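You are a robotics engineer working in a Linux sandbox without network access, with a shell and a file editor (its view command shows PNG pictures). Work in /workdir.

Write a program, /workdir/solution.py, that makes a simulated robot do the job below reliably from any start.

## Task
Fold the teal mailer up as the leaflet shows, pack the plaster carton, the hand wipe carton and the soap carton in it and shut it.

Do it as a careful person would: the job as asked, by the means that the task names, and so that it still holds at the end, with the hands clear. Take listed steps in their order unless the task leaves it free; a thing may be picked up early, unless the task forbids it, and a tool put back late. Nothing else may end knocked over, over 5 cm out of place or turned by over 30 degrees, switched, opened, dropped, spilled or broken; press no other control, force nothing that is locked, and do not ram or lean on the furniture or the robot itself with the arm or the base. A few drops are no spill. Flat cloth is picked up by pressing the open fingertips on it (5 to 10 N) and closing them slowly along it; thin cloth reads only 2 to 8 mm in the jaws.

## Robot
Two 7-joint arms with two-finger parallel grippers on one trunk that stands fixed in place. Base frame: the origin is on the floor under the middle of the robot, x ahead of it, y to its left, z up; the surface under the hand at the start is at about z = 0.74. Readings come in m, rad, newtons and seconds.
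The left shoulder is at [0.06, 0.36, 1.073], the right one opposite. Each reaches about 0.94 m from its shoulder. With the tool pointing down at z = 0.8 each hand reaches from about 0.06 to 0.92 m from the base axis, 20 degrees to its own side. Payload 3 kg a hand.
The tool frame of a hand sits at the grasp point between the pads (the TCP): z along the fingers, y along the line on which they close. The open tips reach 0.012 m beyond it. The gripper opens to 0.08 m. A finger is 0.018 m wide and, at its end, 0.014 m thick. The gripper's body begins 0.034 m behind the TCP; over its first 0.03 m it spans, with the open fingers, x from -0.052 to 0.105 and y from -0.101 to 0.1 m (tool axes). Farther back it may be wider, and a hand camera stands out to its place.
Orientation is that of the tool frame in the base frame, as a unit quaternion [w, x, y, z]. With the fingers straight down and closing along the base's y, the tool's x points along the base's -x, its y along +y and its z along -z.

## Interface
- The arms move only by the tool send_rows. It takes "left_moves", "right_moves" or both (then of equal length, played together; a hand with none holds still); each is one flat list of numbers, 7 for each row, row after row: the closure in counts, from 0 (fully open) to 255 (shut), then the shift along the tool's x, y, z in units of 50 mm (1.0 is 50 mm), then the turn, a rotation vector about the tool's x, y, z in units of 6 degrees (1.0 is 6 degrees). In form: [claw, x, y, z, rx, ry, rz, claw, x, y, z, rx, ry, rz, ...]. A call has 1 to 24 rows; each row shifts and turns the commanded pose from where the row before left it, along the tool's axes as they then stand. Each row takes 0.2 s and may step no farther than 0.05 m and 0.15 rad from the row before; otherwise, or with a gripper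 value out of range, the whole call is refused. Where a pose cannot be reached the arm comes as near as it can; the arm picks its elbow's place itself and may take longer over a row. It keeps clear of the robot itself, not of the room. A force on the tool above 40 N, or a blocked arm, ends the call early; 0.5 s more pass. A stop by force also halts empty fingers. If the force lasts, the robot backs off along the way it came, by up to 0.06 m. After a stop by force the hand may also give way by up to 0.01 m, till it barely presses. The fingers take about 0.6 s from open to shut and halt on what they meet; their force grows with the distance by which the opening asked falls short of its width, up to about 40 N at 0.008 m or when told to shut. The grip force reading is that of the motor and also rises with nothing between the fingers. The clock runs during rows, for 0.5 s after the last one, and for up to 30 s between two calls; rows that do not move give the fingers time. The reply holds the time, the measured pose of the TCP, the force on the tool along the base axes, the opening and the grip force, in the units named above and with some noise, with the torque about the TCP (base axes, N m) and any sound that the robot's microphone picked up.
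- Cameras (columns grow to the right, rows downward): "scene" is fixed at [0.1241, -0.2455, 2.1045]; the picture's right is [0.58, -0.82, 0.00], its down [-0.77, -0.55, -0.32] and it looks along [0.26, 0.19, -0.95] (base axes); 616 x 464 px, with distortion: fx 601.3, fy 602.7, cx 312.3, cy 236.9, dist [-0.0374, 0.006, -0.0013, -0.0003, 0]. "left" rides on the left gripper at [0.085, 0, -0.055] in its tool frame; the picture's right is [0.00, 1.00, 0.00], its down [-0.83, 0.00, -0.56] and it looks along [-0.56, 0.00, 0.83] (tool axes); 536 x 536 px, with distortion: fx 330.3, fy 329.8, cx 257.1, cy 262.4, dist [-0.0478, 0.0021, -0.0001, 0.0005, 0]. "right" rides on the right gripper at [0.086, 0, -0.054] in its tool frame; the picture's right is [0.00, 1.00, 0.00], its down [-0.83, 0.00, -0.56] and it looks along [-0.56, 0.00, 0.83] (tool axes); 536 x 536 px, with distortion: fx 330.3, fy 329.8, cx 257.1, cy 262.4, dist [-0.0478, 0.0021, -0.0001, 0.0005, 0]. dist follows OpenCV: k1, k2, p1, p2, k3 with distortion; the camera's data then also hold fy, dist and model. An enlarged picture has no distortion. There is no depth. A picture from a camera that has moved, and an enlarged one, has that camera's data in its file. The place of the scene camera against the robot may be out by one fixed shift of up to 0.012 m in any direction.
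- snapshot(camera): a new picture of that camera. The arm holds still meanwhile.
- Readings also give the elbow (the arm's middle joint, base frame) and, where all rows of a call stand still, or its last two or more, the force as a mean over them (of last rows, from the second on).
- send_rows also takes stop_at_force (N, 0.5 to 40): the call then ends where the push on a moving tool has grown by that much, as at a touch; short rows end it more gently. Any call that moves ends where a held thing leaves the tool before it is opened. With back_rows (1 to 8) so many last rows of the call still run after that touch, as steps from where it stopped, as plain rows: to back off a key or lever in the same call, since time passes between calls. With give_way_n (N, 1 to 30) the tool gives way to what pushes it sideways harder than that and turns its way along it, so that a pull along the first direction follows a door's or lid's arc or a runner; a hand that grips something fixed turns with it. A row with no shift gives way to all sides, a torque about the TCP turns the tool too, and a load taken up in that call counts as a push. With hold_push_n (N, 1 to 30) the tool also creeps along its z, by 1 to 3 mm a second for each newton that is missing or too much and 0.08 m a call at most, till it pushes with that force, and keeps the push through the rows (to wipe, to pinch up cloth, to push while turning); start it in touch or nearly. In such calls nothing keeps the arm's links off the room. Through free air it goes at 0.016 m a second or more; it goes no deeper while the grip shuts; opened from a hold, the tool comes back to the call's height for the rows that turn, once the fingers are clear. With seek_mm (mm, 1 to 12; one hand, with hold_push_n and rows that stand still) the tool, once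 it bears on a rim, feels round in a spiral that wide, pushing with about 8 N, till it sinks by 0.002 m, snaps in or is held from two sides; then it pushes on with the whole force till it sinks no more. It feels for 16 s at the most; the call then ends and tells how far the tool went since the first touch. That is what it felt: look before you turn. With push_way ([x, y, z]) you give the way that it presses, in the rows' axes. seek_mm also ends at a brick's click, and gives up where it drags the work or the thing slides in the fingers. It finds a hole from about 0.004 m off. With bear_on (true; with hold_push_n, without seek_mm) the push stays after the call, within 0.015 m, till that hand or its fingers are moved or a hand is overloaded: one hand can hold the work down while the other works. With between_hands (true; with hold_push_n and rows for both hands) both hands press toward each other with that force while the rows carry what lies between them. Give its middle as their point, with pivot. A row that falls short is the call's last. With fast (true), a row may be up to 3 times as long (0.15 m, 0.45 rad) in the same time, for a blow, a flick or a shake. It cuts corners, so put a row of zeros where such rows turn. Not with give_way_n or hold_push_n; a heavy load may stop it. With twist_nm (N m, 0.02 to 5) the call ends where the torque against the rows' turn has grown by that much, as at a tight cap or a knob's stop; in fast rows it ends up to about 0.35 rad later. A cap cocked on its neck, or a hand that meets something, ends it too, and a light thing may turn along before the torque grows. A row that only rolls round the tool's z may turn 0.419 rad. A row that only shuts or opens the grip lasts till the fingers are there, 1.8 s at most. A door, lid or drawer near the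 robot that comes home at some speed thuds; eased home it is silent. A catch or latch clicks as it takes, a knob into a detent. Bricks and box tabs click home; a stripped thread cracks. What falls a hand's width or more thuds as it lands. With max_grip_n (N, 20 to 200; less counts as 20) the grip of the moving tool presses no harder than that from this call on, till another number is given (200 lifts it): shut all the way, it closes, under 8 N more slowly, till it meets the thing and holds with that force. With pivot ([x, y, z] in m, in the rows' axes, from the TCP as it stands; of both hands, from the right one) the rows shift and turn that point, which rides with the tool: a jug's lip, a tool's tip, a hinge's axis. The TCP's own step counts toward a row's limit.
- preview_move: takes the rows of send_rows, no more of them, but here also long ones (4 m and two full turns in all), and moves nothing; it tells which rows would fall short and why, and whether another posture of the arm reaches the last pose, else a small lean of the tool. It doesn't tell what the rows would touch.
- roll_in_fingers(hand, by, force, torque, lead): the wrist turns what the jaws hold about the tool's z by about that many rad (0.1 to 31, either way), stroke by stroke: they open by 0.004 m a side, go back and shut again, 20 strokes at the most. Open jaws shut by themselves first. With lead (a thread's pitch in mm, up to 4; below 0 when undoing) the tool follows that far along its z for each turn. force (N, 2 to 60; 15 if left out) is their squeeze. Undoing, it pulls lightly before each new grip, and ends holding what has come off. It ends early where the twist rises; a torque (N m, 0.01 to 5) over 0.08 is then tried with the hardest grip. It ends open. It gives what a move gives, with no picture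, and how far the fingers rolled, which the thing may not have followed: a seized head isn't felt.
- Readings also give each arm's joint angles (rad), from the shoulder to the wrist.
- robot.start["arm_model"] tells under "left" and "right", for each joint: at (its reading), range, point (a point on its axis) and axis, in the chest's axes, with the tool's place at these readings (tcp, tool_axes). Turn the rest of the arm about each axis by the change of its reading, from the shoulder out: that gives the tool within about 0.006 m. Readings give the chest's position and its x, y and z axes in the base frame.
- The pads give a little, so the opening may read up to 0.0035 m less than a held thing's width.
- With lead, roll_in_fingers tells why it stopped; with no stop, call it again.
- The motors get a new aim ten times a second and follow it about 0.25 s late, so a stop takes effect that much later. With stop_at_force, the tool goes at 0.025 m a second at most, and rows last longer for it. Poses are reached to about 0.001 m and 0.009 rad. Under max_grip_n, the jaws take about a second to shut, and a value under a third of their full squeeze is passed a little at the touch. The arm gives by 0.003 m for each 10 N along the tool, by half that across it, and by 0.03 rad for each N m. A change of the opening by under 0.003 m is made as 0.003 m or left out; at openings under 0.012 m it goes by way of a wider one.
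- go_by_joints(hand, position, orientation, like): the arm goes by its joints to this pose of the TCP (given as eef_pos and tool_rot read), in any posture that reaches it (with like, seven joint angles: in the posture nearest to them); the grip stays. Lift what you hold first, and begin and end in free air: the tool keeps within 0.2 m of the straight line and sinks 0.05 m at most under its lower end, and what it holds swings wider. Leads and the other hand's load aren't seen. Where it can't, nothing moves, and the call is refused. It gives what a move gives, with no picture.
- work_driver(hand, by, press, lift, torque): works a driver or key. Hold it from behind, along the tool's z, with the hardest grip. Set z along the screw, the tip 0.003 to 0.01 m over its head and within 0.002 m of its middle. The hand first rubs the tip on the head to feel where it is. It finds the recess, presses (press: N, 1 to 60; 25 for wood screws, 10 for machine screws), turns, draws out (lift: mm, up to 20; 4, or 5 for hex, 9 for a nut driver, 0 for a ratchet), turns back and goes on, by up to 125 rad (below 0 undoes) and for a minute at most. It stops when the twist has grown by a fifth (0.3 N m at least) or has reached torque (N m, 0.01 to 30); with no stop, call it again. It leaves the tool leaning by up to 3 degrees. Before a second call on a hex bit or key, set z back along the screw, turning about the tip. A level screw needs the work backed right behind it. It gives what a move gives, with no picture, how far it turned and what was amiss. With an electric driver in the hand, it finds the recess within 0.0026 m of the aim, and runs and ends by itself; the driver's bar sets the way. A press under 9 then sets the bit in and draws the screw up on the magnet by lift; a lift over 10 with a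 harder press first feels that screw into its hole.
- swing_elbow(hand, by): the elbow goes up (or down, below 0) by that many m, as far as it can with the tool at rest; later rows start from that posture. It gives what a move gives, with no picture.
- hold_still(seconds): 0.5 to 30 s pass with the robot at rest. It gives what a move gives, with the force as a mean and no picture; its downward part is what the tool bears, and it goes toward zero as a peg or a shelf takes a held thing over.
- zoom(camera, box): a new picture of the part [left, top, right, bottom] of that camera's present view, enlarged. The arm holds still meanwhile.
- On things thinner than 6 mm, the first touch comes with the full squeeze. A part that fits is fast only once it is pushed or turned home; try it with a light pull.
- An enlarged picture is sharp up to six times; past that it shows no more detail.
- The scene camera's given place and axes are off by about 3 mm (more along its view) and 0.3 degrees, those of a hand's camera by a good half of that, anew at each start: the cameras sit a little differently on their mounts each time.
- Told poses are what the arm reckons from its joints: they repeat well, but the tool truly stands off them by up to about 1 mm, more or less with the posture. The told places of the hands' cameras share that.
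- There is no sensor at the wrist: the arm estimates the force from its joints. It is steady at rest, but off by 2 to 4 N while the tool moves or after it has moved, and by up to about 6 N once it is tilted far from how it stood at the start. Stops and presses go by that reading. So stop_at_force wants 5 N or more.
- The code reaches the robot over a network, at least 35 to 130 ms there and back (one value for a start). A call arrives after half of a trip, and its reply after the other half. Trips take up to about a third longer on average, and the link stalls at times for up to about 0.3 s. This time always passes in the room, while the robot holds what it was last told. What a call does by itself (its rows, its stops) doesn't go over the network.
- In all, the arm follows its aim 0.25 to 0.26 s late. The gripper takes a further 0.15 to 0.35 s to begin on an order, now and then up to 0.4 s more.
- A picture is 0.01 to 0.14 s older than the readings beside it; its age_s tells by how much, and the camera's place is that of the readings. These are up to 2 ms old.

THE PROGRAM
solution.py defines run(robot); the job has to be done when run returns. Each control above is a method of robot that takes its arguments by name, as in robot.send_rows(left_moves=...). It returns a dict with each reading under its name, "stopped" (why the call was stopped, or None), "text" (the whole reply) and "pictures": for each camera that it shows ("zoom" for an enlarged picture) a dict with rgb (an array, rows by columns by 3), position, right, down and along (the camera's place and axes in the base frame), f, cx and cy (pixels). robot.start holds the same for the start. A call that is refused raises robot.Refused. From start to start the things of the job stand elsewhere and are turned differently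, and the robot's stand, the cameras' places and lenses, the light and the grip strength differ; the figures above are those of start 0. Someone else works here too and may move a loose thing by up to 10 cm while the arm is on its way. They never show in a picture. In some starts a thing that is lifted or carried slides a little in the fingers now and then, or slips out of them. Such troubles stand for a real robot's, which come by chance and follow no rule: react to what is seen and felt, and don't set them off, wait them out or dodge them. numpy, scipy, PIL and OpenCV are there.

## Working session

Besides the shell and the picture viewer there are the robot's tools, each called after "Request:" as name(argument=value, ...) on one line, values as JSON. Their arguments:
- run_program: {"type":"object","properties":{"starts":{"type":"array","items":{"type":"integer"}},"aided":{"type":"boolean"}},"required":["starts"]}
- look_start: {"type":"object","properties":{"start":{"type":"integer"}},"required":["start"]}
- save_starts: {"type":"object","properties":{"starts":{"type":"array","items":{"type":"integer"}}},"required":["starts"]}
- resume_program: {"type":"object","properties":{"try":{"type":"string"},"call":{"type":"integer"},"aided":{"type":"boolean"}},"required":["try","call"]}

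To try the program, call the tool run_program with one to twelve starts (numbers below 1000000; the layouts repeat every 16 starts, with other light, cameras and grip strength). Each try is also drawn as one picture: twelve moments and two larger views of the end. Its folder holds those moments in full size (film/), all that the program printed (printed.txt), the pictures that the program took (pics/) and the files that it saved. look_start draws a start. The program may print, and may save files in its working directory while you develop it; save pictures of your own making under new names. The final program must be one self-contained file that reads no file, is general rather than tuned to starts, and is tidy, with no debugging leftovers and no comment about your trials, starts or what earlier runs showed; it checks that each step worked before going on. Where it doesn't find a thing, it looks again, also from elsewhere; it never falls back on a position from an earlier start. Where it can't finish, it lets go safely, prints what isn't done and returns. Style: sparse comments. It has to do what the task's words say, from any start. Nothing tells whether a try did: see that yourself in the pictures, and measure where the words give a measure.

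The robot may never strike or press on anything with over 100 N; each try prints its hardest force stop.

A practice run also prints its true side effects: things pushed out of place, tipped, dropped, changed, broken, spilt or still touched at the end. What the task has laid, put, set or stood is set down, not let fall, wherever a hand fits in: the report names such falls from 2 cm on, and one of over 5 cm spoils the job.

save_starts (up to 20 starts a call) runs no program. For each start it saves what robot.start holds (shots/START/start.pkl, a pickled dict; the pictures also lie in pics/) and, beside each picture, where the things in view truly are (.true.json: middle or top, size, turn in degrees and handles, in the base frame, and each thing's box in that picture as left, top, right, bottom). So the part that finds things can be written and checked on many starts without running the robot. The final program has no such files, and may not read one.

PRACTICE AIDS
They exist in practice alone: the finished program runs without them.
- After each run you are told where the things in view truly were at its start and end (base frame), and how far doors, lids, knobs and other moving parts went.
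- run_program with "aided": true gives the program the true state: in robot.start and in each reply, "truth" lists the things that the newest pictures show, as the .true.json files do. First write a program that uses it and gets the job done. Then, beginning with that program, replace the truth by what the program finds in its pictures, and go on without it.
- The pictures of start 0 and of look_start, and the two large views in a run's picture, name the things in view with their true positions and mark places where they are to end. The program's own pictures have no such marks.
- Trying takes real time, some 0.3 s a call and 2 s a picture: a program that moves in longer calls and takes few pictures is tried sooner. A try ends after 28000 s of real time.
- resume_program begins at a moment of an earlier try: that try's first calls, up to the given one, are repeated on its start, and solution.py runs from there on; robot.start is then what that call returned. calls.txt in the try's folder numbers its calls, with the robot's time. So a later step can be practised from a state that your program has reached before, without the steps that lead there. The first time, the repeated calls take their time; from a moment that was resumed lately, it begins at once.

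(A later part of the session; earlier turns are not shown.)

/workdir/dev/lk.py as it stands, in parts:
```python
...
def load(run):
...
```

Request:
run_program(starts=[1001,2002,3003,4004,5005,6006])

```text
start 1001: the program ran to its end; ended at 911 s after 419 calls; force stops 1, the hardest at 40 N; side effects: none; picture: runs/092_start1001/film.png
truly, at the start (base frame, m): teal mailer middle [0.554, 0.095, 0.741], turned 179.0 degrees; plaster carton middle [0.367, -0.261, 0.748], turned -8.0 degrees; teal mailer inside top [0.554, 0.091, 0.743], turned 179.0 degrees; hand wipe carton middle [0.59, -0.272, 0.748], turned 105.0 degrees; soap carton middle [0.417, 0.295, 0.748], turned 47.0 degrees; teal mailer left front ear middle [0.679, 0.18, 0.741], turned to -0.0 degrees (shut 90.0, open 0.0); teal mailer front wall middle [0.555, 0.183, 0.741], turned to 0.0 degrees (shut 90.0, open 0.0); teal mailer tuck flap middle [0.55, -0.162, 0.741], turned to -0.0 degrees (shut 90.0, open 0.0); teal mailer left outer wall middle [0.684, 0.093, 0.741], turned to -0.0 degrees (shut 90.0, open 0.0); teal mailer left wall top middle [0.716, 0.092, 0.741], turned to 0.0 degrees (shut 90.0, open 0.0); teal mailer left inner wall middle [0.748, 0.092, 0.741], turned to 0.0 degrees (shut 90.0, open 0.0); teal mailer lid middle [0.551, -0.079, 0.741], turned to -0.0 degrees (shut 90.0, open 0.0); teal mailer right lid wing middle [0.44, -0.079, 0.741], turned to 0.0 degrees (shut 90.0, open 0.0); teal mailer right front ear middle [0.432, 0.184, 0.741], turned to -0.0 degrees (shut 90.0, open 0.0); teal mailer left lid wing middle [0.662, -0.082, 0.741], turned to 0.0 degrees (shut 90.0, open 0.0); teal mailer left back ear middle [0.676, 0.006, 0.741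], turned to 0.0 degrees (shut 90.0, open 0.0)
truly, at the end (base frame, m): teal mailer left wall top middle [0.421, 0.005, 0.8], turned to 90.2 degrees (shut 90.0, open 0.0); teal mailer lid middle [0.514, -0.027, 0.798], turned to 90.3 degrees (shut 90.0, open 0.0); teal mailer front wall middle [0.493, -0.083, 0.77], turned to 89.2 degrees (shut 90.0, open 0.0); teal mailer tuck flap middle [0.495, -0.08, 0.771], turned to 89.2 degrees (shut 90.0, open 0.0); teal mailer back wall middle [0.533, 0.028, 0.771], turned to 91.2 degrees (shut 90.0, open 0.0); teal mailer left back ear middle [0.432, 0.036, 0.769], turned to 89.5 degrees (shut 90.0, open 0.0); teal mailer right wall top middle [0.605, -0.06, 0.8], turned to 87.0 degrees (shut 90.0, open 0.0); teal mailer left lid wing middle [0.429, 0.002, 0.777], turned to 90.5 degrees (shut 90.0, open 0.0); teal mailer left inner wall middle [0.425, 0.004, 0.771], turned to 89.1 degrees (shut 90.0, open 0.0); teal mailer left outer wall middle [0.418, 0.007, 0.771], turned to 89.5 degrees (shut 90.0, open 0.0); teal mailer right lid wing middle [0.597, -0.057, 0.777], turned to 91.6 degrees (shut 90.0, open 0.0); teal mailer right inner wall middle [0.602, -0.059, 0.771], turned to 92.3 degrees (shut 90.0, open 0.0); teal mailer right outer wall middle [0.609, -0.061, 0.771], turned to 89.5 degrees (shut 90.0, open 0.0); mailer leaflet middle [0.873, -0.017, 0.873], turned -92.0 degrees
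truly, parts that move: teal mailer left front ear turns from 90 (shut) to 0 (open) degrees: -0 at the start, -30.5 to 147.9 on the way, 89.5 at the end; teal mailer front wall turns from 90 (shut) to 0 (open) degrees: 0 at the start, 0 to 147.5 on the way, 89.2 at the end; teal mailer tuck flap turns from 90 (shut) to 0 (open) degrees: -0 at the start, -0 to 118 on the way, 89.2 at the end; teal mailer left outer wall turns from 90 (shut) to 0 (open) degrees: -0 at the start, -0 to 90.4 on the way, 89.5 at the end; teal mailer left wall top turns from 90 (shut) to 0 (open) degrees: 0 at the start, -0.1 to 99.2 on the way, 90.2 at the end; teal mailer left inner wall turns from 90 (shut) to 0 (open) degrees: 0 at the start, 0 to 100.9 on the way, 89.1 at the end; teal mailer lid turns from 90 (shut) to 0 (open) degrees: -0 at the start, -45.6 to 90.3 on the way, 90.3 at the end; teal mailer right lid wing turns from 90 (shut) to 0 (open) degrees: 0 at the start, 0 to 155.7 on the way, 91.6 at the end
moving the blank: stopped in row 13 (left hand): the force on the tool passed its limit at 40 N (the readings are from after the stop); the commanded pose is now the measured one
packing the plaster carton: the right hand fell short
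done

start 2002: the program ran to its end; ended at 970 s after 477 calls; force stops 4, the hardest at 40 N; side effects: none; picture: runs/092_start2002/film.png
truly, at the start (base frame, m): teal mailer middle [0.531, -0.167, 0.741], turned 8.0 degrees; plaster carton middle [0.41, -0.396, 0.748], turned -55.0 degrees; teal mailer inside top [0.531, -0.163, 0.743], turned 8.0 degrees; hand wipe carton middle [0.604, -0.377, 0.748], turned -104.0 degrees; soap carton middle [0.355, 0.201, 0.748], turned 92.0 degrees; teal mailer left front ear middle [0.42, -0.269, 0.741], turned to -0.0 degrees (shut 90.0, open 0.0); teal mailer left lid wing middle [0.398, -0.007, 0.741], turned to 0.0 degrees (shut 90.0, open 0.0); teal mailer tuck flap middle [0.497, 0.088, 0.741], turned to -0.0 degrees (shut 90.0, open 0.0); teal mailer lid middle [0.508, 0.006, 0.741], turned to -0.0 degrees (shut 90.0, open 0.0); teal mailer front wall middle [0.543, -0.254, 0.741], turned to 0.0 degrees (shut 90.0, open 0.0); teal mailer left back ear middle [0.397, -0.097, 0.741], turned to 0.0 degrees (shut 90.0, open 0.0); teal mailer back wall middle [0.52, -0.079, 0.741], turned to -0.0 degrees (shut 90.0, open 0.0); teal mailer left wall top middle [0.37, -0.188, 0.741], turned to 0.0 degrees (shut 90.0, open 0.0); teal mailer left outer wall middle [0.403, -0.184, 0.741], turned to -0.0 degrees (shut 90.0, open 0.0); teal mailer left inner wall middle [0.339, -0.192, 0.741], turned to 0.0 degrees (shut 90.0, open 0.0); teal mailer right lid wing middle [0.618, 0.022, 0.741], turned to 0.0 degrees (shut 90.0, open 0.0)
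truly, at the end (base frame, m): teal mailer middle [0.51, -0.032, 0.741], turned -16.0 degrees; teal mailer lid middle [0.51, -0.032, 0.798], turned to 89.8 degrees (shut 90.0, open 0.0); teal mailer left wall top middle [0.416, -0.005, 0.8], turned to 89.8 degrees (shut 90.0, open 0.0); teal mailer tuck flap middle [0.494, -0.086, 0.772], turned to 89.8 degrees (shut 90.0, open 0.0); teal mailer front wall middle [0.493, -0.089, 0.77], turned to 89.1 degrees (shut 90.0, open 0.0); teal mailer back wall middle [0.526, 0.024, 0.771], turned to 91.3 degrees (shut 90.0, open 0.0); teal mailer right wall top middle [0.604, -0.059, 0.8], turned to 87.4 degrees (shut 90.0, open 0.0); teal mailer left lid wing middle [0.424, -0.008, 0.777], turned to 92.1 degrees (shut 90.0, open 0.0); teal mailer left inner wall middle [0.419, -0.006, 0.771], turned to 89.5 degrees (shut 90.0, open 0.0); teal mailer left outer wall middle [0.413, -0.004, 0.771], turned to 89.5 degrees (shut 90.0, open 0.0); teal mailer right lid wing middle [0.595, -0.057, 0.777], turned to 92.6 degrees (shut 90.0, open 0.0); teal mailer right inner wall middle [0.6, -0.058, 0.771], turned to 91.8 degrees (shut 90.0, open 0.0); teal mailer right outer wall middle [0.607, -0.06, 0.771], turned to 89.5 degrees (shut 90.0, open 0.0); mailer leaflet middle [0.864, 0.028, 0.873], turned -88.0 degrees
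truly, parts that move: teal mailer left front ear turns from 90 (shut) to 0 (open) degrees: -0 at the start, -35.8 to 146.1 on the way, 89.5 at the end; teal mailer left lid wing turns from 90 (shut) to 0 (open) degrees: 0 at the start, 0 to 157 on the way, 92.1 at the end; teal mailer tuck flap turns from 90 (shut) to 0 (open) degrees: -0 at the start, -0 to 115.4 on the way, 89.8 at the end; teal mailer lid turns from 90 (shut) to 0 (open) degrees: -0 at the start, -46.1 to 89.8 on the way, 89.8 at the end; teal mailer front wall turns from 90 (shut) to 0 (open) degrees: 0 at the start, 0 to 148.7 on the way, 89.1 at the end; teal mailer left back ear turns from 90 (shut) to 0 (open) degrees: 0 at the start, 0 to 150.3 on the way, 89.5 at the end; teal mailer back wall turns from 90 (shut) to 0 (open) degrees: -0 at the start, -0.3 to 132.6 on the way, 91.3 at the end; teal mailer left wall top turns from 90 (shut) to 0 (open) degrees: 0 at the start, -0.1 to 98.2 on the way, 89.8 at the end
packing the hand wipe carton: stopped in row 6 (right hand): the held thing left the tool; the commanded pose is now the measured one
packing the hand wipe carton: no room for the fingers beside the hand wipe carton
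packing the hand wipe carton: no room for the fingers beside the hand wipe carton
done

start 3003: the program ran to its end; ended at 1092 s after 527 calls; force stops 3, the hardest at 61 N; side effects: none; picture: runs/092_start3003/film.png
truly, at the start (base frame, m): teal mailer middle [0.522, 0.083, 0.741], turned -87.0 degrees; plaster carton middle [0.392, -0.173, 0.748], turned -124.0 degrees; teal mailer inside top [0.526, 0.083, 0.743], turned -87.0 degrees; hand wipe carton middle [0.565, -0.211, 0.748], turned 16.0 degrees; soap carton middle [0.399, 0.323, 0.748], turned 144.0 degrees; teal mailer right inner wall middle [0.533, -0.111, 0.741], turned to 0.0 degrees (shut 90.0, open 0.0); teal mailer right wall top middle [0.531, -0.079, 0.741], turned to 0.0 degrees (shut 90.0, open 0.0); teal mailer left outer wall middle [0.514, 0.213, 0.741], turned to -0.0 degrees (shut 90.0, open 0.0); teal mailer left wall top middle [0.512, 0.245, 0.741], turned to 0.0 degrees (shut 90.0, open 0.0); teal mailer left inner wall middle [0.511, 0.277, 0.741], turned to 0.0 degrees (shut 90.0, open 0.0); teal mailer right outer wall middle [0.529, -0.047, 0.741], turned to -0.0 degrees (shut 90.0, open 0.0); teal mailer right back ear middle [0.615, -0.036, 0.741], turned to 0.0 degrees (shut 90.0, open 0.0); teal mailer left front ear middle [0.428, 0.201, 0.741], turned to -0.0 degrees (shut 90.0, open 0.0); teal mailer left back ear middle [0.601, 0.211, 0.741], turned to 0.0 degrees (shut 90.0, open 0.0); teal mailer front wall middle [0.434, 0.078, 0.741], turned to 0.0 degrees (shut 90.0, open 0.0); teal mailer back wall middle [0.61, 0.088, 0.741], turned to -0.0 degrees (shut 90.0, open 0.0)
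truly, at the end (base frame, m): teal mailer tuck flap middle [0.455, -0.162, 0.793], turned to 97.5 degrees (shut 90.0, open 0.0); teal mailer lid middle [0.481, -0.111, 0.809], turned to 80.2 degrees (shut 90.0, open 0.0); teal mailer left wall top middle [0.393, -0.068, 0.8], turned to 86.8 degrees (shut 90.0, open 0.0); teal mailer right wall top middle [0.567, -0.157, 0.8], turned to 83.7 degrees (shut 90.0, open 0.0); teal mailer left lid wing middle [0.399, -0.074, 0.788], turned to 88.7 degrees (shut 90.0, open 0.0); teal mailer front wall middle [0.454, -0.165, 0.77], turned to 89.9 degrees (shut 90.0, open 0.0); teal mailer left back ear middle [0.408, -0.039, 0.769], turned to 89.5 degrees (shut 90.0, open 0.0); teal mailer right lid wing middle [0.559, -0.155, 0.788], turned to 91.2 degrees (shut 90.0, open 0.0); teal mailer back wall middle [0.507, -0.06, 0.771], turned to 90.1 degrees (shut 90.0, open 0.0); teal mailer left inner wall middle [0.397, -0.07, 0.771], turned to 92.5 degrees (shut 90.0, open 0.0); teal mailer left outer wall middle [0.39, -0.067, 0.771], turned to 89.5 degrees (shut 90.0, open 0.0); teal mailer right inner wall middle [0.564, -0.155, 0.772], turned to 95.6 degrees (shut 90.0, open 0.0); teal mailer right outer wall middle [0.57, -0.159, 0.771], turned to 89.6 degrees (shut 90.0, open 0.0)
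truly, parts that move: teal mailer right inner wall turns from 90 (shut) to 0 (open) degrees: 0 at the start, 0 to 110.9 on the way, 95.6 at the end; teal mailer right wall top turns from 90 (shut) to 0 (open) degrees: 0 at the start, -0.1 to 91.2 on the way, 83.7 at the end; teal mailer left outer wall turns from 90 (shut) to 0 (open) degrees: -0 at the start, -0 to 90.4 on the way, 89.5 at the end; teal mailer left wall top turns from 90 (shut) to 0 (open) degrees: 0 at the start, -0.1 to 99.3 on the way, 86.8 at the end; teal mailer left inner wall turns from 90 (shut) to 0 (open) degrees: 0 at the start, 0 to 107.2 on the way, 92.5 at the end; teal mailer right outer wall turns from 90 (shut) to 0 (open) degrees: -0 at the start, -0 to 90.4 on the way, 89.6 at the end; teal mailer right back ear turns from 90 (shut) to 0 (open) degrees: 0 at the start, 0 to 148.9 on the way, 89.5 at the end; teal mailer left front ear turns from 90 (shut) to 0 (open) degrees: -0 at the start, -27.9 to 149.9 on the way, 89.5 at the end
moving the blank: stopped in row 9 (left hand): the force on the tool passed its limit at 61 N (the readings are from after the stop); the commanded pose is now the measured one
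trouble: shutting the lid
trouble: shutting the lid
trouble: shutting the lid
not done: shutting the lid

start 4004: the program ran to its end; ended at 856 s after 523 calls; force stops 0; side effects: none; picture: runs/092_start4004/film.png
truly, at the start (base frame, m): teal mailer middle [0.492, -0.251, 0.741], turned -71.0 degrees; plaster carton middle [0.437, -0.51, 0.748], turned -141.0 degrees; teal mailer inside top [0.496, -0.25, 0.743], turned -71.0 degrees; hand wipe carton middle [0.335, -0.358, 0.748], turned 128.0 degrees; soap carton middle [0.343, 0.065, 0.748], turned 94.0 degrees; teal mailer left wall top middle [0.44, -0.098, 0.741], turned to 0.0 degrees (shut 90.0, open 0.0); teal mailer left inner wall middle [0.429, -0.068, 0.741], turned to 0.0 degrees (shut 90.0, open 0.0); teal mailer left outer wall middle [0.45, -0.128, 0.741], turned to -0.0 degrees (shut 90.0, open 0.0); teal mailer left back ear middle [0.534, -0.106, 0.741], turned to 0.0 degrees (shut 90.0, open 0.0); teal mailer left front ear middle [0.37, -0.163, 0.741], turned to -0.0 degrees (shut 90.0, open 0.0); teal mailer left lid wing middle [0.622, -0.089, 0.741], turned to 0.0 degrees (shut 90.0, open 0.0); teal mailer back wall middle [0.576, -0.223, 0.741], turned to -0.0 degrees (shut 90.0, open 0.0); teal mailer right front ear middle [0.45, -0.396, 0.741], turned to -0.0 degrees (shut 90.0, open 0.0); teal mailer front wall middle [0.409, -0.28, 0.741], turned to 0.0 degrees (shut 90.0, open 0.0); teal mailer lid middle [0.657, -0.195, 0.741], turned to -0.0 degrees (shut 90.0, open 0.0); teal mailer right inner wall middle [0.555, -0.435, 0.741], turned to 0.0 degrees (shut 90.0, open 0.0)
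truly, at the end (base frame, m): teal mailer middle [0.537, -0.107, 0.741], turned -88.0 degrees; plaster carton middle [0.533, -0.05, 0.751], turned -179.0 degrees; teal mailer inside top [0.541, -0.107, 0.743], turned -88.0 degrees; hand wipe carton middle [0.543, -0.097, 0.751], turned 1.0 degrees; soap carton middle [0.388, 0.158, 0.748], turned -180.0 degrees; teal mailer tuck flap middle [0.629, -0.105, 0.93], turned to 43.7 degrees (shut 90.0, open 0.0); teal mailer left lid wing middle [0.615, 0.005, 0.854], turned to 0.1 degrees (shut 90.0, open 0.0); teal mailer right lid wing middle [0.621, -0.216, 0.854], turned to 0.1 degrees (shut 90.0, open 0.0); teal mailer lid middle [0.618, -0.105, 0.853], turned to -20.8 degrees (shut 90.0, open 0.0); teal mailer left wall top middle [0.534, -0.01, 0.8], turned to 89.5 degrees (shut 90.0, open 0.0); teal mailer right wall top middle [0.539, -0.205, 0.8], turned to 88.2 degrees (shut 90.0, open 0.0); teal mailer left outer wall middle [0.534, -0.006, 0.771], turned to 89.5 degrees (shut 90.0, open 0.0); teal mailer left inner wall middle [0.534, -0.014, 0.771], turned to 89.8 degrees (shut 90.0, open 0.0); teal mailer right outer wall middle [0.54, -0.208, 0.771], turned to 89.5 degrees (shut 90.0, open 0.0); teal mailer right inner wall middle [0.539, -0.201, 0.771], turned to 91.1 degrees (shut 90.0, open 0.0); teal mailer left back ear middle [0.568, -0.009, 0.77], turned to 89.5 degrees (shut 90.0, open 0.0)
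truly, parts that move: teal mailer left wall top turns from 90 (shut) to 0 (open) degrees: 0 at the start, -0.1 to 99.3 on the way, 89.5 at the end; teal mailer left inner wall turns from 90 (shut) to 0 (open) degrees: 0 at the start, 0 to 110.4 on the way, 89.8 at the end; teal mailer left outer wall turns from 90 (shut) to 0 (open) degrees: -0 at the start, -0 to 90.4 on the way, 89.5 at the end; teal mailer left back ear turns from 90 (shut) to 0 (open) degrees: 0 at the start, 0 to 148.8 on the way, 89.5 at the end; teal mailer left front ear turns from 90 (shut) to 0 (open) degrees: -0 at the start, -26.5 to 149.7 on the way, 89.5 at the end; teal mailer left lid wing turns from 90 (shut) to 0 (open) degrees: 0 at the start, 0 to 0.1 on the way, 0.1 at the end; teal mailer back wall turns from 90 (shut) to 0 (open) degrees: -0 at the start, -0.5 to 132.6 on the way, 89.2 at the end; teal mailer right front ear turns from 90 (shut) to 0 (open) degrees: -0 at the start, -26.5 to 150.2 on the way, 89.5 at the end
packing the soap carton: the soap carton is not where it was seen
packing the soap carton: the soap carton is not where it was seen
packing the soap carton: the soap carton is not where it was seen
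packing the soap carton: the soap carton is not where it was seen
trouble: packing the soap carton
packing the soap carton: the soap carton is not where it was seen
packing the soap carton: the soap carton is not where it was seen
packing the soap carton: the soap carton is not where it was seen
packing the soap carton: the soap carton is not where it was seen
trouble: packing the soap carton
packing the soap carton: the soap carton is not where it was seen
packing the soap carton: the soap carton is not where it was seen
packing the soap carton: the soap carton is not where it was seen
packing the soap carton: the soap carton is not where it was seen
trouble: packing the soap carton
not done: packing the cartons, folding the wings in, shutting the lid

start 5005: the program ran to its end; ended at 807 s after 412 calls; force stops 0; side effects: none; picture: runs/092_start5005/film.png
truly, at the start (base frame, m): teal mailer middle [0.502, -0.188, 0.741], turned -4.0 degrees; plaster carton middle [0.44, -0.409, 0.748], turned 51.0 degrees; teal mailer inside top [0.502, -0.184, 0.743], turned -4.0 degrees; hand wipe carton middle [0.551, -0.38, 0.748], turned -34.0 degrees; soap carton middle [0.475, 0.256, 0.748], turned -96.0 degrees; teal mailer right lid wing middle [0.624, -0.02, 0.741], turned to 0.0 degrees (shut 90.0, open 0.0); teal mailer right back ear middle [0.631, -0.11, 0.741], turned to 0.0 degrees (shut 90.0, open 0.0); teal mailer lid middle [0.513, -0.014, 0.741], turned to -0.0 degrees (shut 90.0, open 0.0); teal mailer tuck flap middle [0.519, 0.069, 0.741], turned to -0.0 degrees (shut 90.0, open 0.0); teal mailer back wall middle [0.508, -0.1, 0.741], turned to -0.0 degrees (shut 90.0, open 0.0); mailer leaflet middle [0.894, -0.062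, 0.873], turned -94.0 degrees; teal mailer right outer wall middle [0.632, -0.196, 0.741], turned to -0.0 degrees (shut 90.0, open 0.0); teal mailer right wall top middle [0.664, -0.199, 0.741], turned to 0.0 degrees (shut 90.0, open 0.0); teal mailer right inner wall middle [0.696, -0.201, 0.741], turned to 0.0 degrees (shut 90.0, open 0.0); teal mailer front wall middle [0.496, -0.276, 0.741], turned to 0.0 degrees (shut 90.0, open 0.0); teal mailer left lid wing middle [0.403, -0.006, 0.741], turned to 0.0 degrees (shut 90.0, open 0.0)
truly, at the end (base frame, m): teal mailer left wall top middle [0.419, 0.002, 0.799], turned to 90.7 degrees (shut 90.0, open 0.0); teal mailer lid middle [0.511, -0.031, 0.799], turned to 89.8 degrees (shut 90.0, open 0.0); teal mailer tuck flap middle [0.492, -0.084, 0.772], turned to 89.8 degrees (shut 90.0, open 0.0); teal mailer front wall middle [0.491, -0.087, 0.77], turned to 89.3 degrees (shut 90.0, open 0.0); teal mailer back wall middle [0.531, 0.024, 0.771], turned to 91.1 degrees (shut 90.0, open 0.0); teal mailer left back ear middle [0.43, 0.032, 0.769], turned to 89.5 degrees (shut 90.0, open 0.0); teal mailer right wall top middle [0.603, -0.064, 0.8], turned to 88.9 degrees (shut 90.0, open 0.0); teal mailer left lid wing middle [0.426, -0.001, 0.777], turned to 88.9 degrees (shut 90.0, open 0.0); teal mailer left inner wall middle [0.423, 0.0, 0.771], turned to 88.5 degrees (shut 90.0, open 0.0); teal mailer left outer wall middle [0.416, 0.003, 0.771], turned to 89.5 degrees (shut 90.0, open 0.0); teal mailer right lid wing middle [0.595, -0.061, 0.777], turned to 91.2 degrees (shut 90.0, open 0.0); teal mailer right inner wall middle [0.6, -0.062, 0.771], turned to 90.4 degrees (shut 90.0, open 0.0); teal mailer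 right outer wall middle [0.606, -0.065, 0.771], turned to 89.5 degrees (shut 90.0, open 0.0)
truly, parts that move: teal mailer right lid wing turns from 90 (shut) to 0 (open) degrees: 0 at the start, 0 to 154.7 on the way, 91.2 at the end; teal mailer right back ear turns from 90 (shut) to 0 (open) degrees: 0 at the start, 0 to 144.2 on the way, 89.5 at the end; teal mailer lid turns from 90 (shut) to 0 (open) degrees: -0 at the start, -46 to 89.8 on the way, 89.8 at the end; teal mailer tuck flap turns from 90 (shut) to 0 (open) degrees: -0 at the start, -0 to 114.5 on the way, 89.8 at the end; teal mailer back wall turns from 90 (shut) to 0 (open) degrees: -0 at the start, -0.3 to 133.4 on the way, 91.1 at the end; teal mailer right outer wall turns from 90 (shut) to 0 (open) degrees: -0 at the start, -0 to 90.4 on the way, 89.5 at the end; teal mailer right wall top turns from 90 (shut) to 0 (open) degrees: 0 at the start, 0 to 94.8 on the way, 88.9 at the end; teal mailer right inner wall turns from 90 (shut) to 0 (open) degrees: 0 at the start, 0 to 111.3 on the way, 90.4 at the end
packing the soap carton: the soap carton is no longer held
done

start 6006: the program ran to its end; ended at 811 s after 410 calls; force stops 0; side effects: none; picture: runs/092_start6006/film.png
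truly, at the start (base frame, m): teal mailer middle [0.467, -0.154, 0.741], turned 28.0 degrees; plaster carton middle [0.4, -0.401, 0.748], turned 119.0 degrees; teal mailer inside top [0.465, -0.15, 0.743], turned 28.0 degrees; hand wipe carton middle [0.525, -0.401, 0.748], turned -84.0 degrees; soap carton middle [0.497, 0.302, 0.748], turned -145.0 degrees; teal mailer left front ear middle [0.4, -0.289, 0.741], turned to -0.0 degrees (shut 90.0, open 0.0); teal mailer left wall top middle [0.325, -0.231, 0.741], turned to 0.0 degrees (shut 90.0, open 0.0); teal mailer left inner wall middle [0.297, -0.246, 0.741], turned to 0.0 degrees (shut 90.0, open 0.0); teal mailer left outer wall middle [0.353, -0.216, 0.741], turned to -0.0 degrees (shut 90.0, open 0.0); teal mailer front wall middle [0.509, -0.231, 0.741], turned to 0.0 degrees (shut 90.0, open 0.0); teal mailer lid middle [0.384, 0.0, 0.741], turned to -0.0 degrees (shut 90.0, open 0.0); teal mailer tuck flap middle [0.345, 0.072, 0.741], turned to -0.0 degrees (shut 90.0, open 0.0); teal mailer right lid wing middle [0.481, 0.053, 0.741], turned to 0.0 degrees (shut 90.0, open 0.0); teal mailer back wall middle [0.425, -0.076, 0.741], turned to -0.0 degrees (shut 90.0, open 0.0); teal mailer right back ear middle [0.534, -0.019, 0.741], turned to 0.0 degrees (shut 90.0, open 0.0); teal mailer left lid wing middle [0.286, -0.052, 0.741], turned to 0.0 degrees (shut 90.0, open 0.0)
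truly, at the end (base frame, m): teal mailer left wall top middle [0.42, 0.003, 0.8], turned to 89.2 degrees (shut 90.0, open 0.0); teal mailer lid middle [0.511, -0.032, 0.798], turned to 90.3 degrees (shut 90.0, open 0.0); teal mailer front wall middle [0.49, -0.088, 0.77], turned to 89.1 degrees (shut 90.0, open 0.0); teal mailer tuck flap middle [0.491, -0.085, 0.771], turned to 89.3 degrees (shut 90.0, open 0.0); teal mailer right wall top middle [0.603, -0.067, 0.8], turned to 88.1 degrees (shut 90.0, open 0.0); teal mailer back wall middle [0.532, 0.022, 0.771], turned to 91.3 degrees (shut 90.0, open 0.0); teal mailer left back ear middle [0.432, 0.033, 0.769], turned to 89.5 degrees (shut 90.0, open 0.0); teal mailer left lid wing middle [0.428, 0.0, 0.777], turned to 91.2 degrees (shut 90.0, open 0.0); teal mailer left inner wall middle [0.424, 0.002, 0.771], turned to 90.1 degrees (shut 90.0, open 0.0); teal mailer left outer wall middle [0.417, 0.004, 0.771], turned to 89.5 degrees (shut 90.0, open 0.0); teal mailer right lid wing middle [0.594, -0.064, 0.777], turned to 92.8 degrees (shut 90.0, open 0.0); teal mailer right inner wall middle [0.599, -0.066, 0.771], turned to 91.2 degrees (shut 90.0, open 0.0); teal mailer right outer wall middle [0.606, -0.068, 0.771], turned to 89.5 degrees (shut 90.0, open 0.0); mailer leaflet middle [0.869, -0.056, 0.873], turned -91.0 degrees
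truly, parts that move: teal mailer left front ear turns from 90 (shut) to 0 (open) degrees: -0 at the start, -31.6 to 148.2 on the way, 89.5 at the end; teal mailer left wall top turns from 90 (shut) to 0 (open) degrees: 0 at the start, -0.1 to 99.3 on the way, 89.2 at the end; teal mailer left inner wall turns from 90 (shut) to 0 (open) degrees: 0 at the start, 0 to 107.8 on the way, 90.1 at the end; teal mailer left outer wall turns from 90 (shut) to 0 (open) degrees: -0 at the start, -0 to 90.4 on the way, 89.5 at the end; teal mailer front wall turns from 90 (shut) to 0 (open) degrees: 0 at the start, 0 to 147.8 on the way, 89.1 at the end; teal mailer lid turns from 90 (shut) to 0 (open) degrees: -0 at the start, -44.9 to 90.3 on the way, 90.3 at the end; teal mailer tuck flap turns from 90 (shut) to 0 (open) degrees: -0 at the start, -0 to 113.6 on the way, 89.3 at the end; teal mailer right lid wing turns from 90 (shut) to 0 (open) degrees: 0 at the start, 0 to 157.8 on the way, 92.8 at the end
done
```

```bash
cd /workdir/runs/092_start3003; cut -c1-150 looks.txt; grep -n "STOP\|leant\|heard" moves.txt | cut -c1-230; awk '$1>285 && $1<445' moves.txt | grep -v "views\|fold_wing\|leave_front" | cut -c1-150
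```

```text
look@42 t61 (522 83 273.5)  q0.95 2s
look@57 t101 (522 83 273.5)  LOST
look@63 t131 (480 -49 339.4)  q0.95 4s
look@72 t148 (506 -51 340.0)  q0.95 3s
look@90 t180 (506 -52 340.3) T=57 q0.95 4s
look@107 t212 (507 -57 341.0) F=15 q0.95 3s
look@120 t242 (507 -56 341.1) F=86 rfe=-13 lfe=-13 q0.96 3s
look@134 t269 (507 -55 341.0) B=32 T=45 q0.94 3s
look@147 t301 (508 -56 340.4) B=73 L=-22 T=33 q0.95 4s
look@159 t324 (530 0 -89.4) B=69 q0.92 3s
look@177 t368 (530 1 -89.2) rfe=87 rbe=84 q0.93 3s
look@195 t412 (528 1 -88.8) lfe=85 lbe=85 q0.94 6s
look@210 t441 (528 2 -88.6) ro=39 q0.93 5s
look@230 t484 (528 1 -88.2) B=90 T=48 rfe=90 rbe=90 ro=90 ri=180 q0.91 2s
look@245 t511 (532 0 -87.8) lo=39 q0.91 2s
look@268 t553 (534 2 -87.6) lfe=90 lbe=90 lo=90 li=180 q0.87 1s
look@286 t581 (534 4 -87.7)  q0.87 1s
look@304 t608 (535 4 -87.7)  q0.88 1s
look@322 t634 (534 4 -87.7)  q0.90 1s
look@341 t678 (538 4 -87.2) L=-1 T=43 rw=92 q0.91 2s
look@360 t722 (541 4 -87.0) lw=91 q0.93 1s
look@371 t744 (512 -31 -21.3) L=-6 T=48 q0.86 1s
look@379 t759 (513 -29 -21.1) L=31 q0.88 2s
look@397 t798 (497 -65 -18.8) L=38 T=49 q0.87 1s
look@414 t835 (495 -72 -18.5) L=81 T=86 q0.90 1s
look@429 t870 (493 -77 -19.1) T=91 q0.92 2s
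look@432 t874 (493 -77 -19.1) T=85 q0.90 1s
look@448 t909 (493 -82 -21.2) T=91 q0.91 2s
look@463 t945 (491 -87 -21.9) T=86 q0.91 3s
look@479 t983 (489 -93 -23.7) T=90 rw=71 q0.92 1s
look@482 t986 (490 -94 -23.7) T=86 q0.92 1s
look@497 t1020 (487 -100 -25.4)  q0.92 2s
look@512 t1055 (484 -106 -26.2) T=90 q0.92 2s
look@527 t1092 (481 -112 -26.9)  q0.92 2s
35:49 t85 drag_blank:1025 l[ -10 -175   14] e27.9 F[ 2  0 -2] o4 r[269  75  14] e32.9 F[ 0  0 -1] o0 STOP stopped in row 9 (left hand): the force on the tool passed its limit at 61 N (the readings
71:95 t194 hoist:1109 l[ 30 249  34] e2.3 F[ 0  0 -4] o3 r[-15 -85  19] e5.9 F[-1  0 -2] o10 STOP stopped in row 1 (right hand): the force on the tool passed its limit at 40 N (the reading
183:223 t476 lock_side:1259 r[97 -2 27] e7.8 F[ 0 -1 16] o26 | heard: click, click
213:257 t539 lock_side:1258 l[-99  -5  30] e9.9 F[-7 -5 25] o9 r[ 50 -57  41] e2.2 F[-2  0  3] o3 | heard: click, click
214:258 t541 lock_side:1259 l[-97  -5  27] e7.7 F[-2  2 -2] o26 r[ 50 -57  41] e2.1 F[-2 -2 -1] o3 STOP stopped in row 1 (left hand): the force on the tool passed its limit at 40 N (the readings
322:391 t791 shut_lid:1352 l[15 94 46] e2.1 F[ 1  0 -3] o0 r[  0 -74 111] e1.5 F[-1  1 -1] o62 STOP stopped in row 9 (right hand): the held thing left the tool; the commanded pose is now the
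287 t586 pick:941 l[-405  -69  300] e2.1 F[ 0  0 -5] o80 r[303 144 130] e1.2 F[ 0 -1  2] o79
289 t587 pick:949 r[302 144  86] e1.4 F[0 1 2] o79
291 t588 pick:953 r[303 144  79] e1.6 F[0 2 1] o60
292 t591 <genexpr>:197 r[303 145  21] e2.0 F[-1  0  1] o60
293 t593 pick:956 r[303 145  21] e2.1 F[-1  0  1] o47
294 t594 pick:959 r[303 144  49] e1.8 F[ 2  0 -1] o47
295 t595 pack:1283 r[259   4  48] e0.8 F[0 0 1] o47
297 t598 pack:1289 r[29  5 56] e0.9 F[-1  0 -1] o47
298 t601 <genexpr>:197 r[-11   4  35] e0.9 F[ 1 -2 -1] o47
299 t603 pack:1291 r[-12   5  35] e0.8 F[ 1 -2 -1] o56
300 t604 pack:1293 r[-12   4  91] e0.9 F[ 0  1 -1] o56
305 t612 pick:941 l[-325 -123  130] e1.6 F[-2  0 -3] o80 r[395 -99 301] e2.5 F[2 1 1] o80
307 t614 pick:949 l[-326 -122   85] e1.5 F[-2  2 -3] o80
309 t615 pick:953 l[-326 -122   78] e1.1 F[-2  1 -3] o56
310 t618 <genexpr>:197 l[-325 -122   20] e0.8 F[ 0 -1 -3] o56
311 t620 pick:956 l[-325 -122   20] e0.8 F[-1 -1 -3] o43
312 t621 pick:959 l[-326 -121   48] e1.3 F[ 0  0 -7] o43
313 t622 pack:1283 l[-260    4   49] e1.1 F[-1 -1 -5] o43
315 t625 pack:1289 l[40  2 56] e1.3 F[-1  1  0] o43
316 t627 <genexpr>:197 l[40  3 36] e1.5 F[ 0  1 -2] o43
317 t629 pack:1291 l[40  3 36] e1.5 F[ 0  1 -1] o52
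318 t630 pack:1293 l[39  2 91] e1.7 F[ 0  0 -2] o52
323 t641 hold_front:1159 l[-48 -73 284] e2.4 F[-2  3 -3] o36 r[204 110 284] e2.0 F[-2 -2 -3] o0
324 t643 hold_front:1159 l[-25 -91 113] e1.5 F[ 0  0 -3] o36 r[221 139  98] e2.1 F[-1 -1 -2] o0
325 t645 hold_front:1161 l[-24 -59  43] e1.9 F[-2  1 -2] o36 r[221 139  98] e2.3 F[-1  0 -2] o0
326 t646 hold_front:1162 l[-25 -59  43] e2.0 F[-2  1 -2] o3 r[221 139  98] e2.3 F[-1  0 -2] o0
327 t647 hold_front:1163 l[-25 -59  43] e3.9 F[-2  1  2] o3 r[221 139  98] e2.3 F[-1  0 -2] o0
342 t685 hold_front:1159 l[-210  110  284] e1.3 F[-1  0 -5] o0 r[ 41 -79 284] e2.0 F[ 1 -2  0] o36
343 t688 hold_front:1159 l[-222  139   97] e1.6 F[-3  1 -8] o0 r[ 23 -90 114] e2.6 F[ 0 -1 -1] o36
344 t689 hold_front:1161 l[-222  139   97] e1.6 F[-2  0 -8] o0 r[ 23 -60  43] e1.8 F[ 0 -1  0] o36
345 t691 hold_front:1162 l[-222  139   97] e1.5 F[-2  0 -8] o0 r[ 23 -60  43] e1.9 F[0 0 0] o3
346 t692 hold_front:1163 l[-222  139   97] e1.6 F[-2  0 -8] o0 r[ 23 -60  43] e3.8 F[ 2 -2  4] o3
361 t728 hold_front:1159 l[-23 -89 112] e1.4 F[-2  0 -3] o36 r[ 394 -112  302] e2.0 F[-1  0  1] o0
362 t729 hold_front:1161 l[-23 -58  42] e1.8 F[ 0  2 -2] o36
363 t731 hold_front:1162 l[-23 -58  42] e1.9 F[ 0  2 -2] o3
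364 t732 hold_front:1163 l[-22 -58  42] e3.3 F[-4 -1  5] o3
365 t736 carry:1172 l[ 79 -76  44] e3.6 F[ 1  2 -1] o3
372 t748 tip_lid:1325 l[  1  90 215] e1.4 F[ 0  2 -2] o0 r[  88 -394  302] e1.9 F[1 1 0] o0
373 t753 tip_lid:1326 l[  1 -49 136] e1.8 F[1 1 0] o0
374 t754 tip_lid:1326 l[  1 -49 136] e2.0 F[1 1 0] o0
375 t756 tip_lid:1327 l[  1  33 193] e1.4 F[ 1 -1 -5] o0
380 t764 shut_lid:1337 l[ 15  99 136] e1.9 F[ 2  1 -3] o0 r[  85 -396  302] e2.1 F[-1  0 -1] o0
381 t765 shut_lid:1338 l[15 83 34] e2.7 F[-1  3 -2] o0
382 t766 shut_lid:1339 l[15 75 34] e2.3 F[-1  4 -3] o0
383 t770 shut_lid:1341 l[15 75 34] e2.2 F[-1  3 -3] o0 r[  0  -8 223] e2.0 F[-1  0  0] o42
384 t776 shut_lid:1345 l[15 76 34] e1.5 F[-1  6 -2] o0 r[  1 -30 115] e3.5 F[-1 -3  3] o42
385 t777 shut_lid:1345 l[15 75 34] e1.7 F[-2  5 -1] o0 r[  1 -40  93] e2.7 F[ 0 -1  1] o42
386 t778 shut_lid:1347 l[15 75 34] e1.7 F[-1  5 -2] o0 r[  1 -40  91] e3.3 F[ 0 -2  1] o42
387 t780 shut_lid:1348 l[15 75 34] e2.1 F[-1  3 -2] o0 r[  0 -53  84] e3.4 F[-1  3  2] o75
388 t782 shut_lid:1349 l[15 75 34] e1.9 F[-1  3 -2] o0 r[  1 -58  78] e14.1 F[-4  4 22] o80
389 t783 shut_lid:1350 l[15 75 34] e2.0 F[-1  3 -2] o0 r[  1 -59  75] e18.2 F[-5 -2 30] o80
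390 t789 shut_lid:1351 l[15 75 34] e2.0 F[-1  3 -2] o0 r[  2 -59  75] e18.2 F[-4 -1 29] o80
391 t791 shut_lid:1352 l[15 94 46] e2.1 F[ 1  0 -3] o0 r[  0 -74 111] e1.5 F[-1  1 -1] o62 STOP stopped in row 9 (right hand): the held thing left the
392 t792 shut_lid:1352 l[13 95 46] e0.4 F[ 1  0 -3] o0 r[  0 -74 110] e1.1 F[-1  1 -1] o72
393 t793 shut_lid:1352 l[13 95 46] e0.4 F[ 2  0 -3] o0 r[  0 -74 110] e1.1 F[-1  1 -1] o72
398 t803 shut_lid:1337 l[ 13  99 136] e0.5 F[ 0  1 -4] o0 r[  84 -395  300] e1.3 F[-1 -1 -1] o0
399 t804 shut_lid:1338 l[13 85 34] e0.7 F[ 0  2 -3] o0
400 t805 shut_lid:1339 l[13 77 34] e0.9 F[ 1  4 -5] o0
401 t809 shut_lid:1341 l[13 76 34] e0.8 F[ 3  3 -5] o0 r[ -1 -27 208] e1.3 F[ 0  0 -2] o42
402 t814 shut_lid:1345 l[13 78 34] e1.5 F[ 2  7 -4] o0 r[  1 -35 101] e2.4 F[-1 -4  1] o43
403 t815 shut_lid:1345 l[13 76 34] e0.6 F[ 2  4 -3] o0 r[  0 -40  91] e0.7 F[-2  0  0] o42
404 t816 shut_lid:1347 l[13 76 34] e0.6 F[ 2  4 -3] o0 r[  0 -40  89] e1.3 F[-2 -1  2] o43
405 t818 shut_lid:1348 l[13 76 34] e0.9 F[ 3  3 -4] o0 r[  0 -53  81] e0.7 F[-1  1 -2] o73
406 t820 shut_lid:1349 l[12 76 34] e0.9 F[ 2  3 -6] o0 r[  1 -61  71] e5.7 F[-1  3 12] o74
407 t821 shut_lid:1350 l[12 76 34] e1.2 F[ 2  3 -6] o0 r[  1 -62  69] e12.0 F[-7 -2 29] o75
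408 t827 shut_lid:1351 l[12 76 34] e1.2 F[ 2  3 -6] o0 r[  1 -62  69] e11.9 F[-6 -1 29] o75
409 t829 shut_lid:1352 l[13 95 45] e1.1 F[ 1  1 -5] o0 r[  0 -74 109] e1.1 F[ 0  1 -3] o73
412 t835 elbows_out:236 l[-67 123 288] e0.9 F[ 0  0 -4] o80 r[  22 -140  288] e1.7 F[ 1 -1 -1] o80
415 t840 shut_lid:1337 l[ 13  99 135] e1.0 F[-1  2 -2] o0 r[  85 -395  300] e1.9 F[-2 -1 -1] o0
416 t841 shut_lid:1338 l[12 85 33] e1.9 F[ 0 -1 -3] o0
417 t842 shut_lid:1339 l[13 76 33] e1.5 F[ 0 -1 -3] o0
418 t846 shut_lid:1341 l[12 76 33] e1.3 F[-1  0 -3] o0 r[  1 -74  78] e3.0 F[1 0 7] o43
419 t852 shut_lid:1345 l[13 76 33] e1.4 F[-1  1 -5] o0 r[  0 -41  90] e1.6 F[ 0 -1 -1] o42
420 t852 shut_lid:1347 l[12 77 33] e1.7 F[-1  2 -4] o0 r[  1 -41  88] e1.9 F[ 0 -2  0] o43
421 t854 shut_lid:1348 l[13 76 33] e1.5 F[ 0  0 -4] o0 r[  1 -54  81] e1.5 F[ 2 -1  0] o71
422 t856 shut_lid:1349 l[12 77 33] e1.6 F[-1  1 -4] o0 r[  1 -62  71] e6.2 F[-3  3 15] o73
423 t857 shut_lid:1350 l[12 76 33] e1.5 F[-1  0 -4] o0 r[  1 -62  70] e12.4 F[-6 -2 32] o74
424 t863 shut_lid:1351 l[12 76 33] e1.6 F[-1  0 -4] o0 r[  1 -62  70] e12.4 F[-6 -1 32] o74
425 t865 shut_lid:1352 l[13 95 45] e1.5 F[-1  0 -8] o0 r[  0 -75 109] e2.0 F[-1  0 -2] o72
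433 t877 shut_lid:1337 l[ 12  99 134] e2.2 F[-1  2 -2] o0 r[  90 -392  301] e1.2 F[-1 -1  1] o0
434 t879 shut_lid:1338 l[12 84 32] e2.4 F[ 1  0 -5] o0
435 t880 shut_lid:1339 l[12 76 32] e2.3 F[ 1  1 -6] o0
436 t884 shut_lid:1341 l[12 76 32] e2.3 F[ 0  1 -4] o0 r[  0 -74  78] e3.1 F[0 2 7] o43
437 t890 shut_lid:1345 l[12 76 32] e2.5 F[ 0  2 -6] o0 r[ -1 -40  91] e1.2 F[-1 -1  0] o43
438 t890 shut_lid:1347 l[12 76 32] e2.6 F[ 0  3 -6] o0 r[  0 -41  88] e1.3 F[ 0 -2 -1] o43
439 t892 shut_lid:1348 l[12 76 32] e2.3 F[ 0  1 -5] o0 r[  0 -54  81] e0.9 F[-1  1 -1] o73
440 t894 shut_lid:1349 l[12 76 32] e2.3 F[-1  0 -5] o0 r[  0 -62  71] e5.8 F[-3  4 15] o75
441 t895 shut_lid:1350 l[11 76 32] e2.6 F[-1  1 -5] o0 r[  0 -62  69] e12.1 F[-8 -1 32] o75
442 t901 shut_lid:1351 l[11 76 32] e2.5 F[-1  1 -5] o0 r[  0 -62  69] e11.9 F[-7  0 31] o75
443 t903 shut_lid:1352 l[12 95 44] e3.0 F[ 1 -1 -6] o0 r[ -1 -74 109] e1.5 F[-1  1 -1] o73
```

```bash
cd /workdir/runs/092_start4004; grep " pick:" moves.txt | tail -60 | head -12 | cut -c1-150; python3 - <<'EOF'
import pickle, numpy as np, cv2
L=pickle.load(open('log.pkl','rb'))
S=L['shots']
print([ (s['n'],s['cam']) for s in S][-14:])
ims=[s['pic']['rgb'] for s in S[-7:-1]]
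cv2.imwrite('/workdir/tmp/a.png', cv2.cvtColor(np.vstack([np.hstack(ims[:3]),np.hstack(ims[3:])]),cv2.COLOR_RGB2BGR))
EOF
sed -n 315,347p /workdir/src/b_vision.py
```

```text
289 t590 pick:941 l[-268 -141  130] e1.4 F[0 1 0] o80 r[ 398 -100  300] e0.7 F[ 0  2 -3] o80
292 t593 pick:949 l[-269 -143   85] e0.9 F[-1  2  1] o80
294 t594 pick:949 l[-269 -141   85] e0.9 F[0 1 1] o80
296 t595 pick:949 l[-269 -141   85] e1.3 F[0 1 1] o80
298 t596 pick:949 l[-269 -141   85] e1.0 F[0 1 1] o80
309 t613 pick:941 l[-267 -143  131] e1.3 F[0 1 1] o80 r[397 -99 300] e0.5 F[ 1  2 -2] o80
311 t614 pick:949 l[-269 -142   85] e1.2 F[0 0 0] o80
313 t616 pick:949 l[-269 -141   85] e1.8 F[-1  1  0] o80
315 t616 pick:949 l[-269 -141   85] e1.7 F[-1  1  0] o80
317 t618 pick:949 l[-269 -141   85] e1.7 F[-1  1  0] o80
328 t635 pick:941 l[-267 -143  130] e0.8 F[0 0 2] o80 r[398 -98 300] e0.6 F[ 0 -1 -1] o80
330 t636 pick:949 l[-269 -143   85] e0.6 F[ 0  2 -1] o80
[(494, 'left'), (496, 'left'), (498, 'left'), (503, 'left'), (504, 'right'), (506, 'left'), (507, 'right'), (509, 'left'), (511, 'left'), (513, 'left'), (515, 'left'), (517, 'left'), (522, 'left'), (523, 'right')]
        mounts = dict(zip(HANDS, numbers[3:].reshape(2, 6) * [2, 2, 2, 0.2, 0.2, 0.2]))
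        for view in views:
            view.remount(mounts[view.hand])
        return blank.changed(numbers[:3]), mounts

    def misses(numbers):
        return np.concatenate([edge_misses(unpack(numbers)[0], views, matches), numbers[3:]])

    numbers = np.zeros(15)
    for reach in (9, 5, 3):
        matches = [match_edges(unpack(numbers)[0], view, reach) for view in views]
        numbers = least_squares(misses, numbers, loss='soft_l1', f_scale=0.5, max_nfev=8).x
    return unpack(numbers)


def carton_patch(name, view, span, z):
    """The pixels of a carton's colour that lie together, and where they would be at the height z."""
    mask = cv2.morphologyEx(view.coloured(CARTONS[name][2], 15, 0.22), cv2.MORPH_OPEN, np.ones((2, 2), np.uint8))
    pixels = np.argwhere(mask)[:, ::-1] - 0.5
    if len(pixels):
        x, y, _ = view.ground(pixels).T
        pixels = pixels[(x > 230) & (x < 900) & (y > span[0] + 8) & (y < span[1] + 150)]
    if len(pixels) < 60:
        return None
    points = view.ground(pixels, z)
    some = points[::len(points) // 60]
    middle = some[(np.linalg.norm(some[:, None] - some, axis=2) < 45).sum(axis=1).argmax()]
    for _ in range(3):
        keep = np.linalg.norm(points - middle, axis=1) < 72
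        middle = points[keep].mean(axis=0)
    return pixels[keep], points[keep]
```

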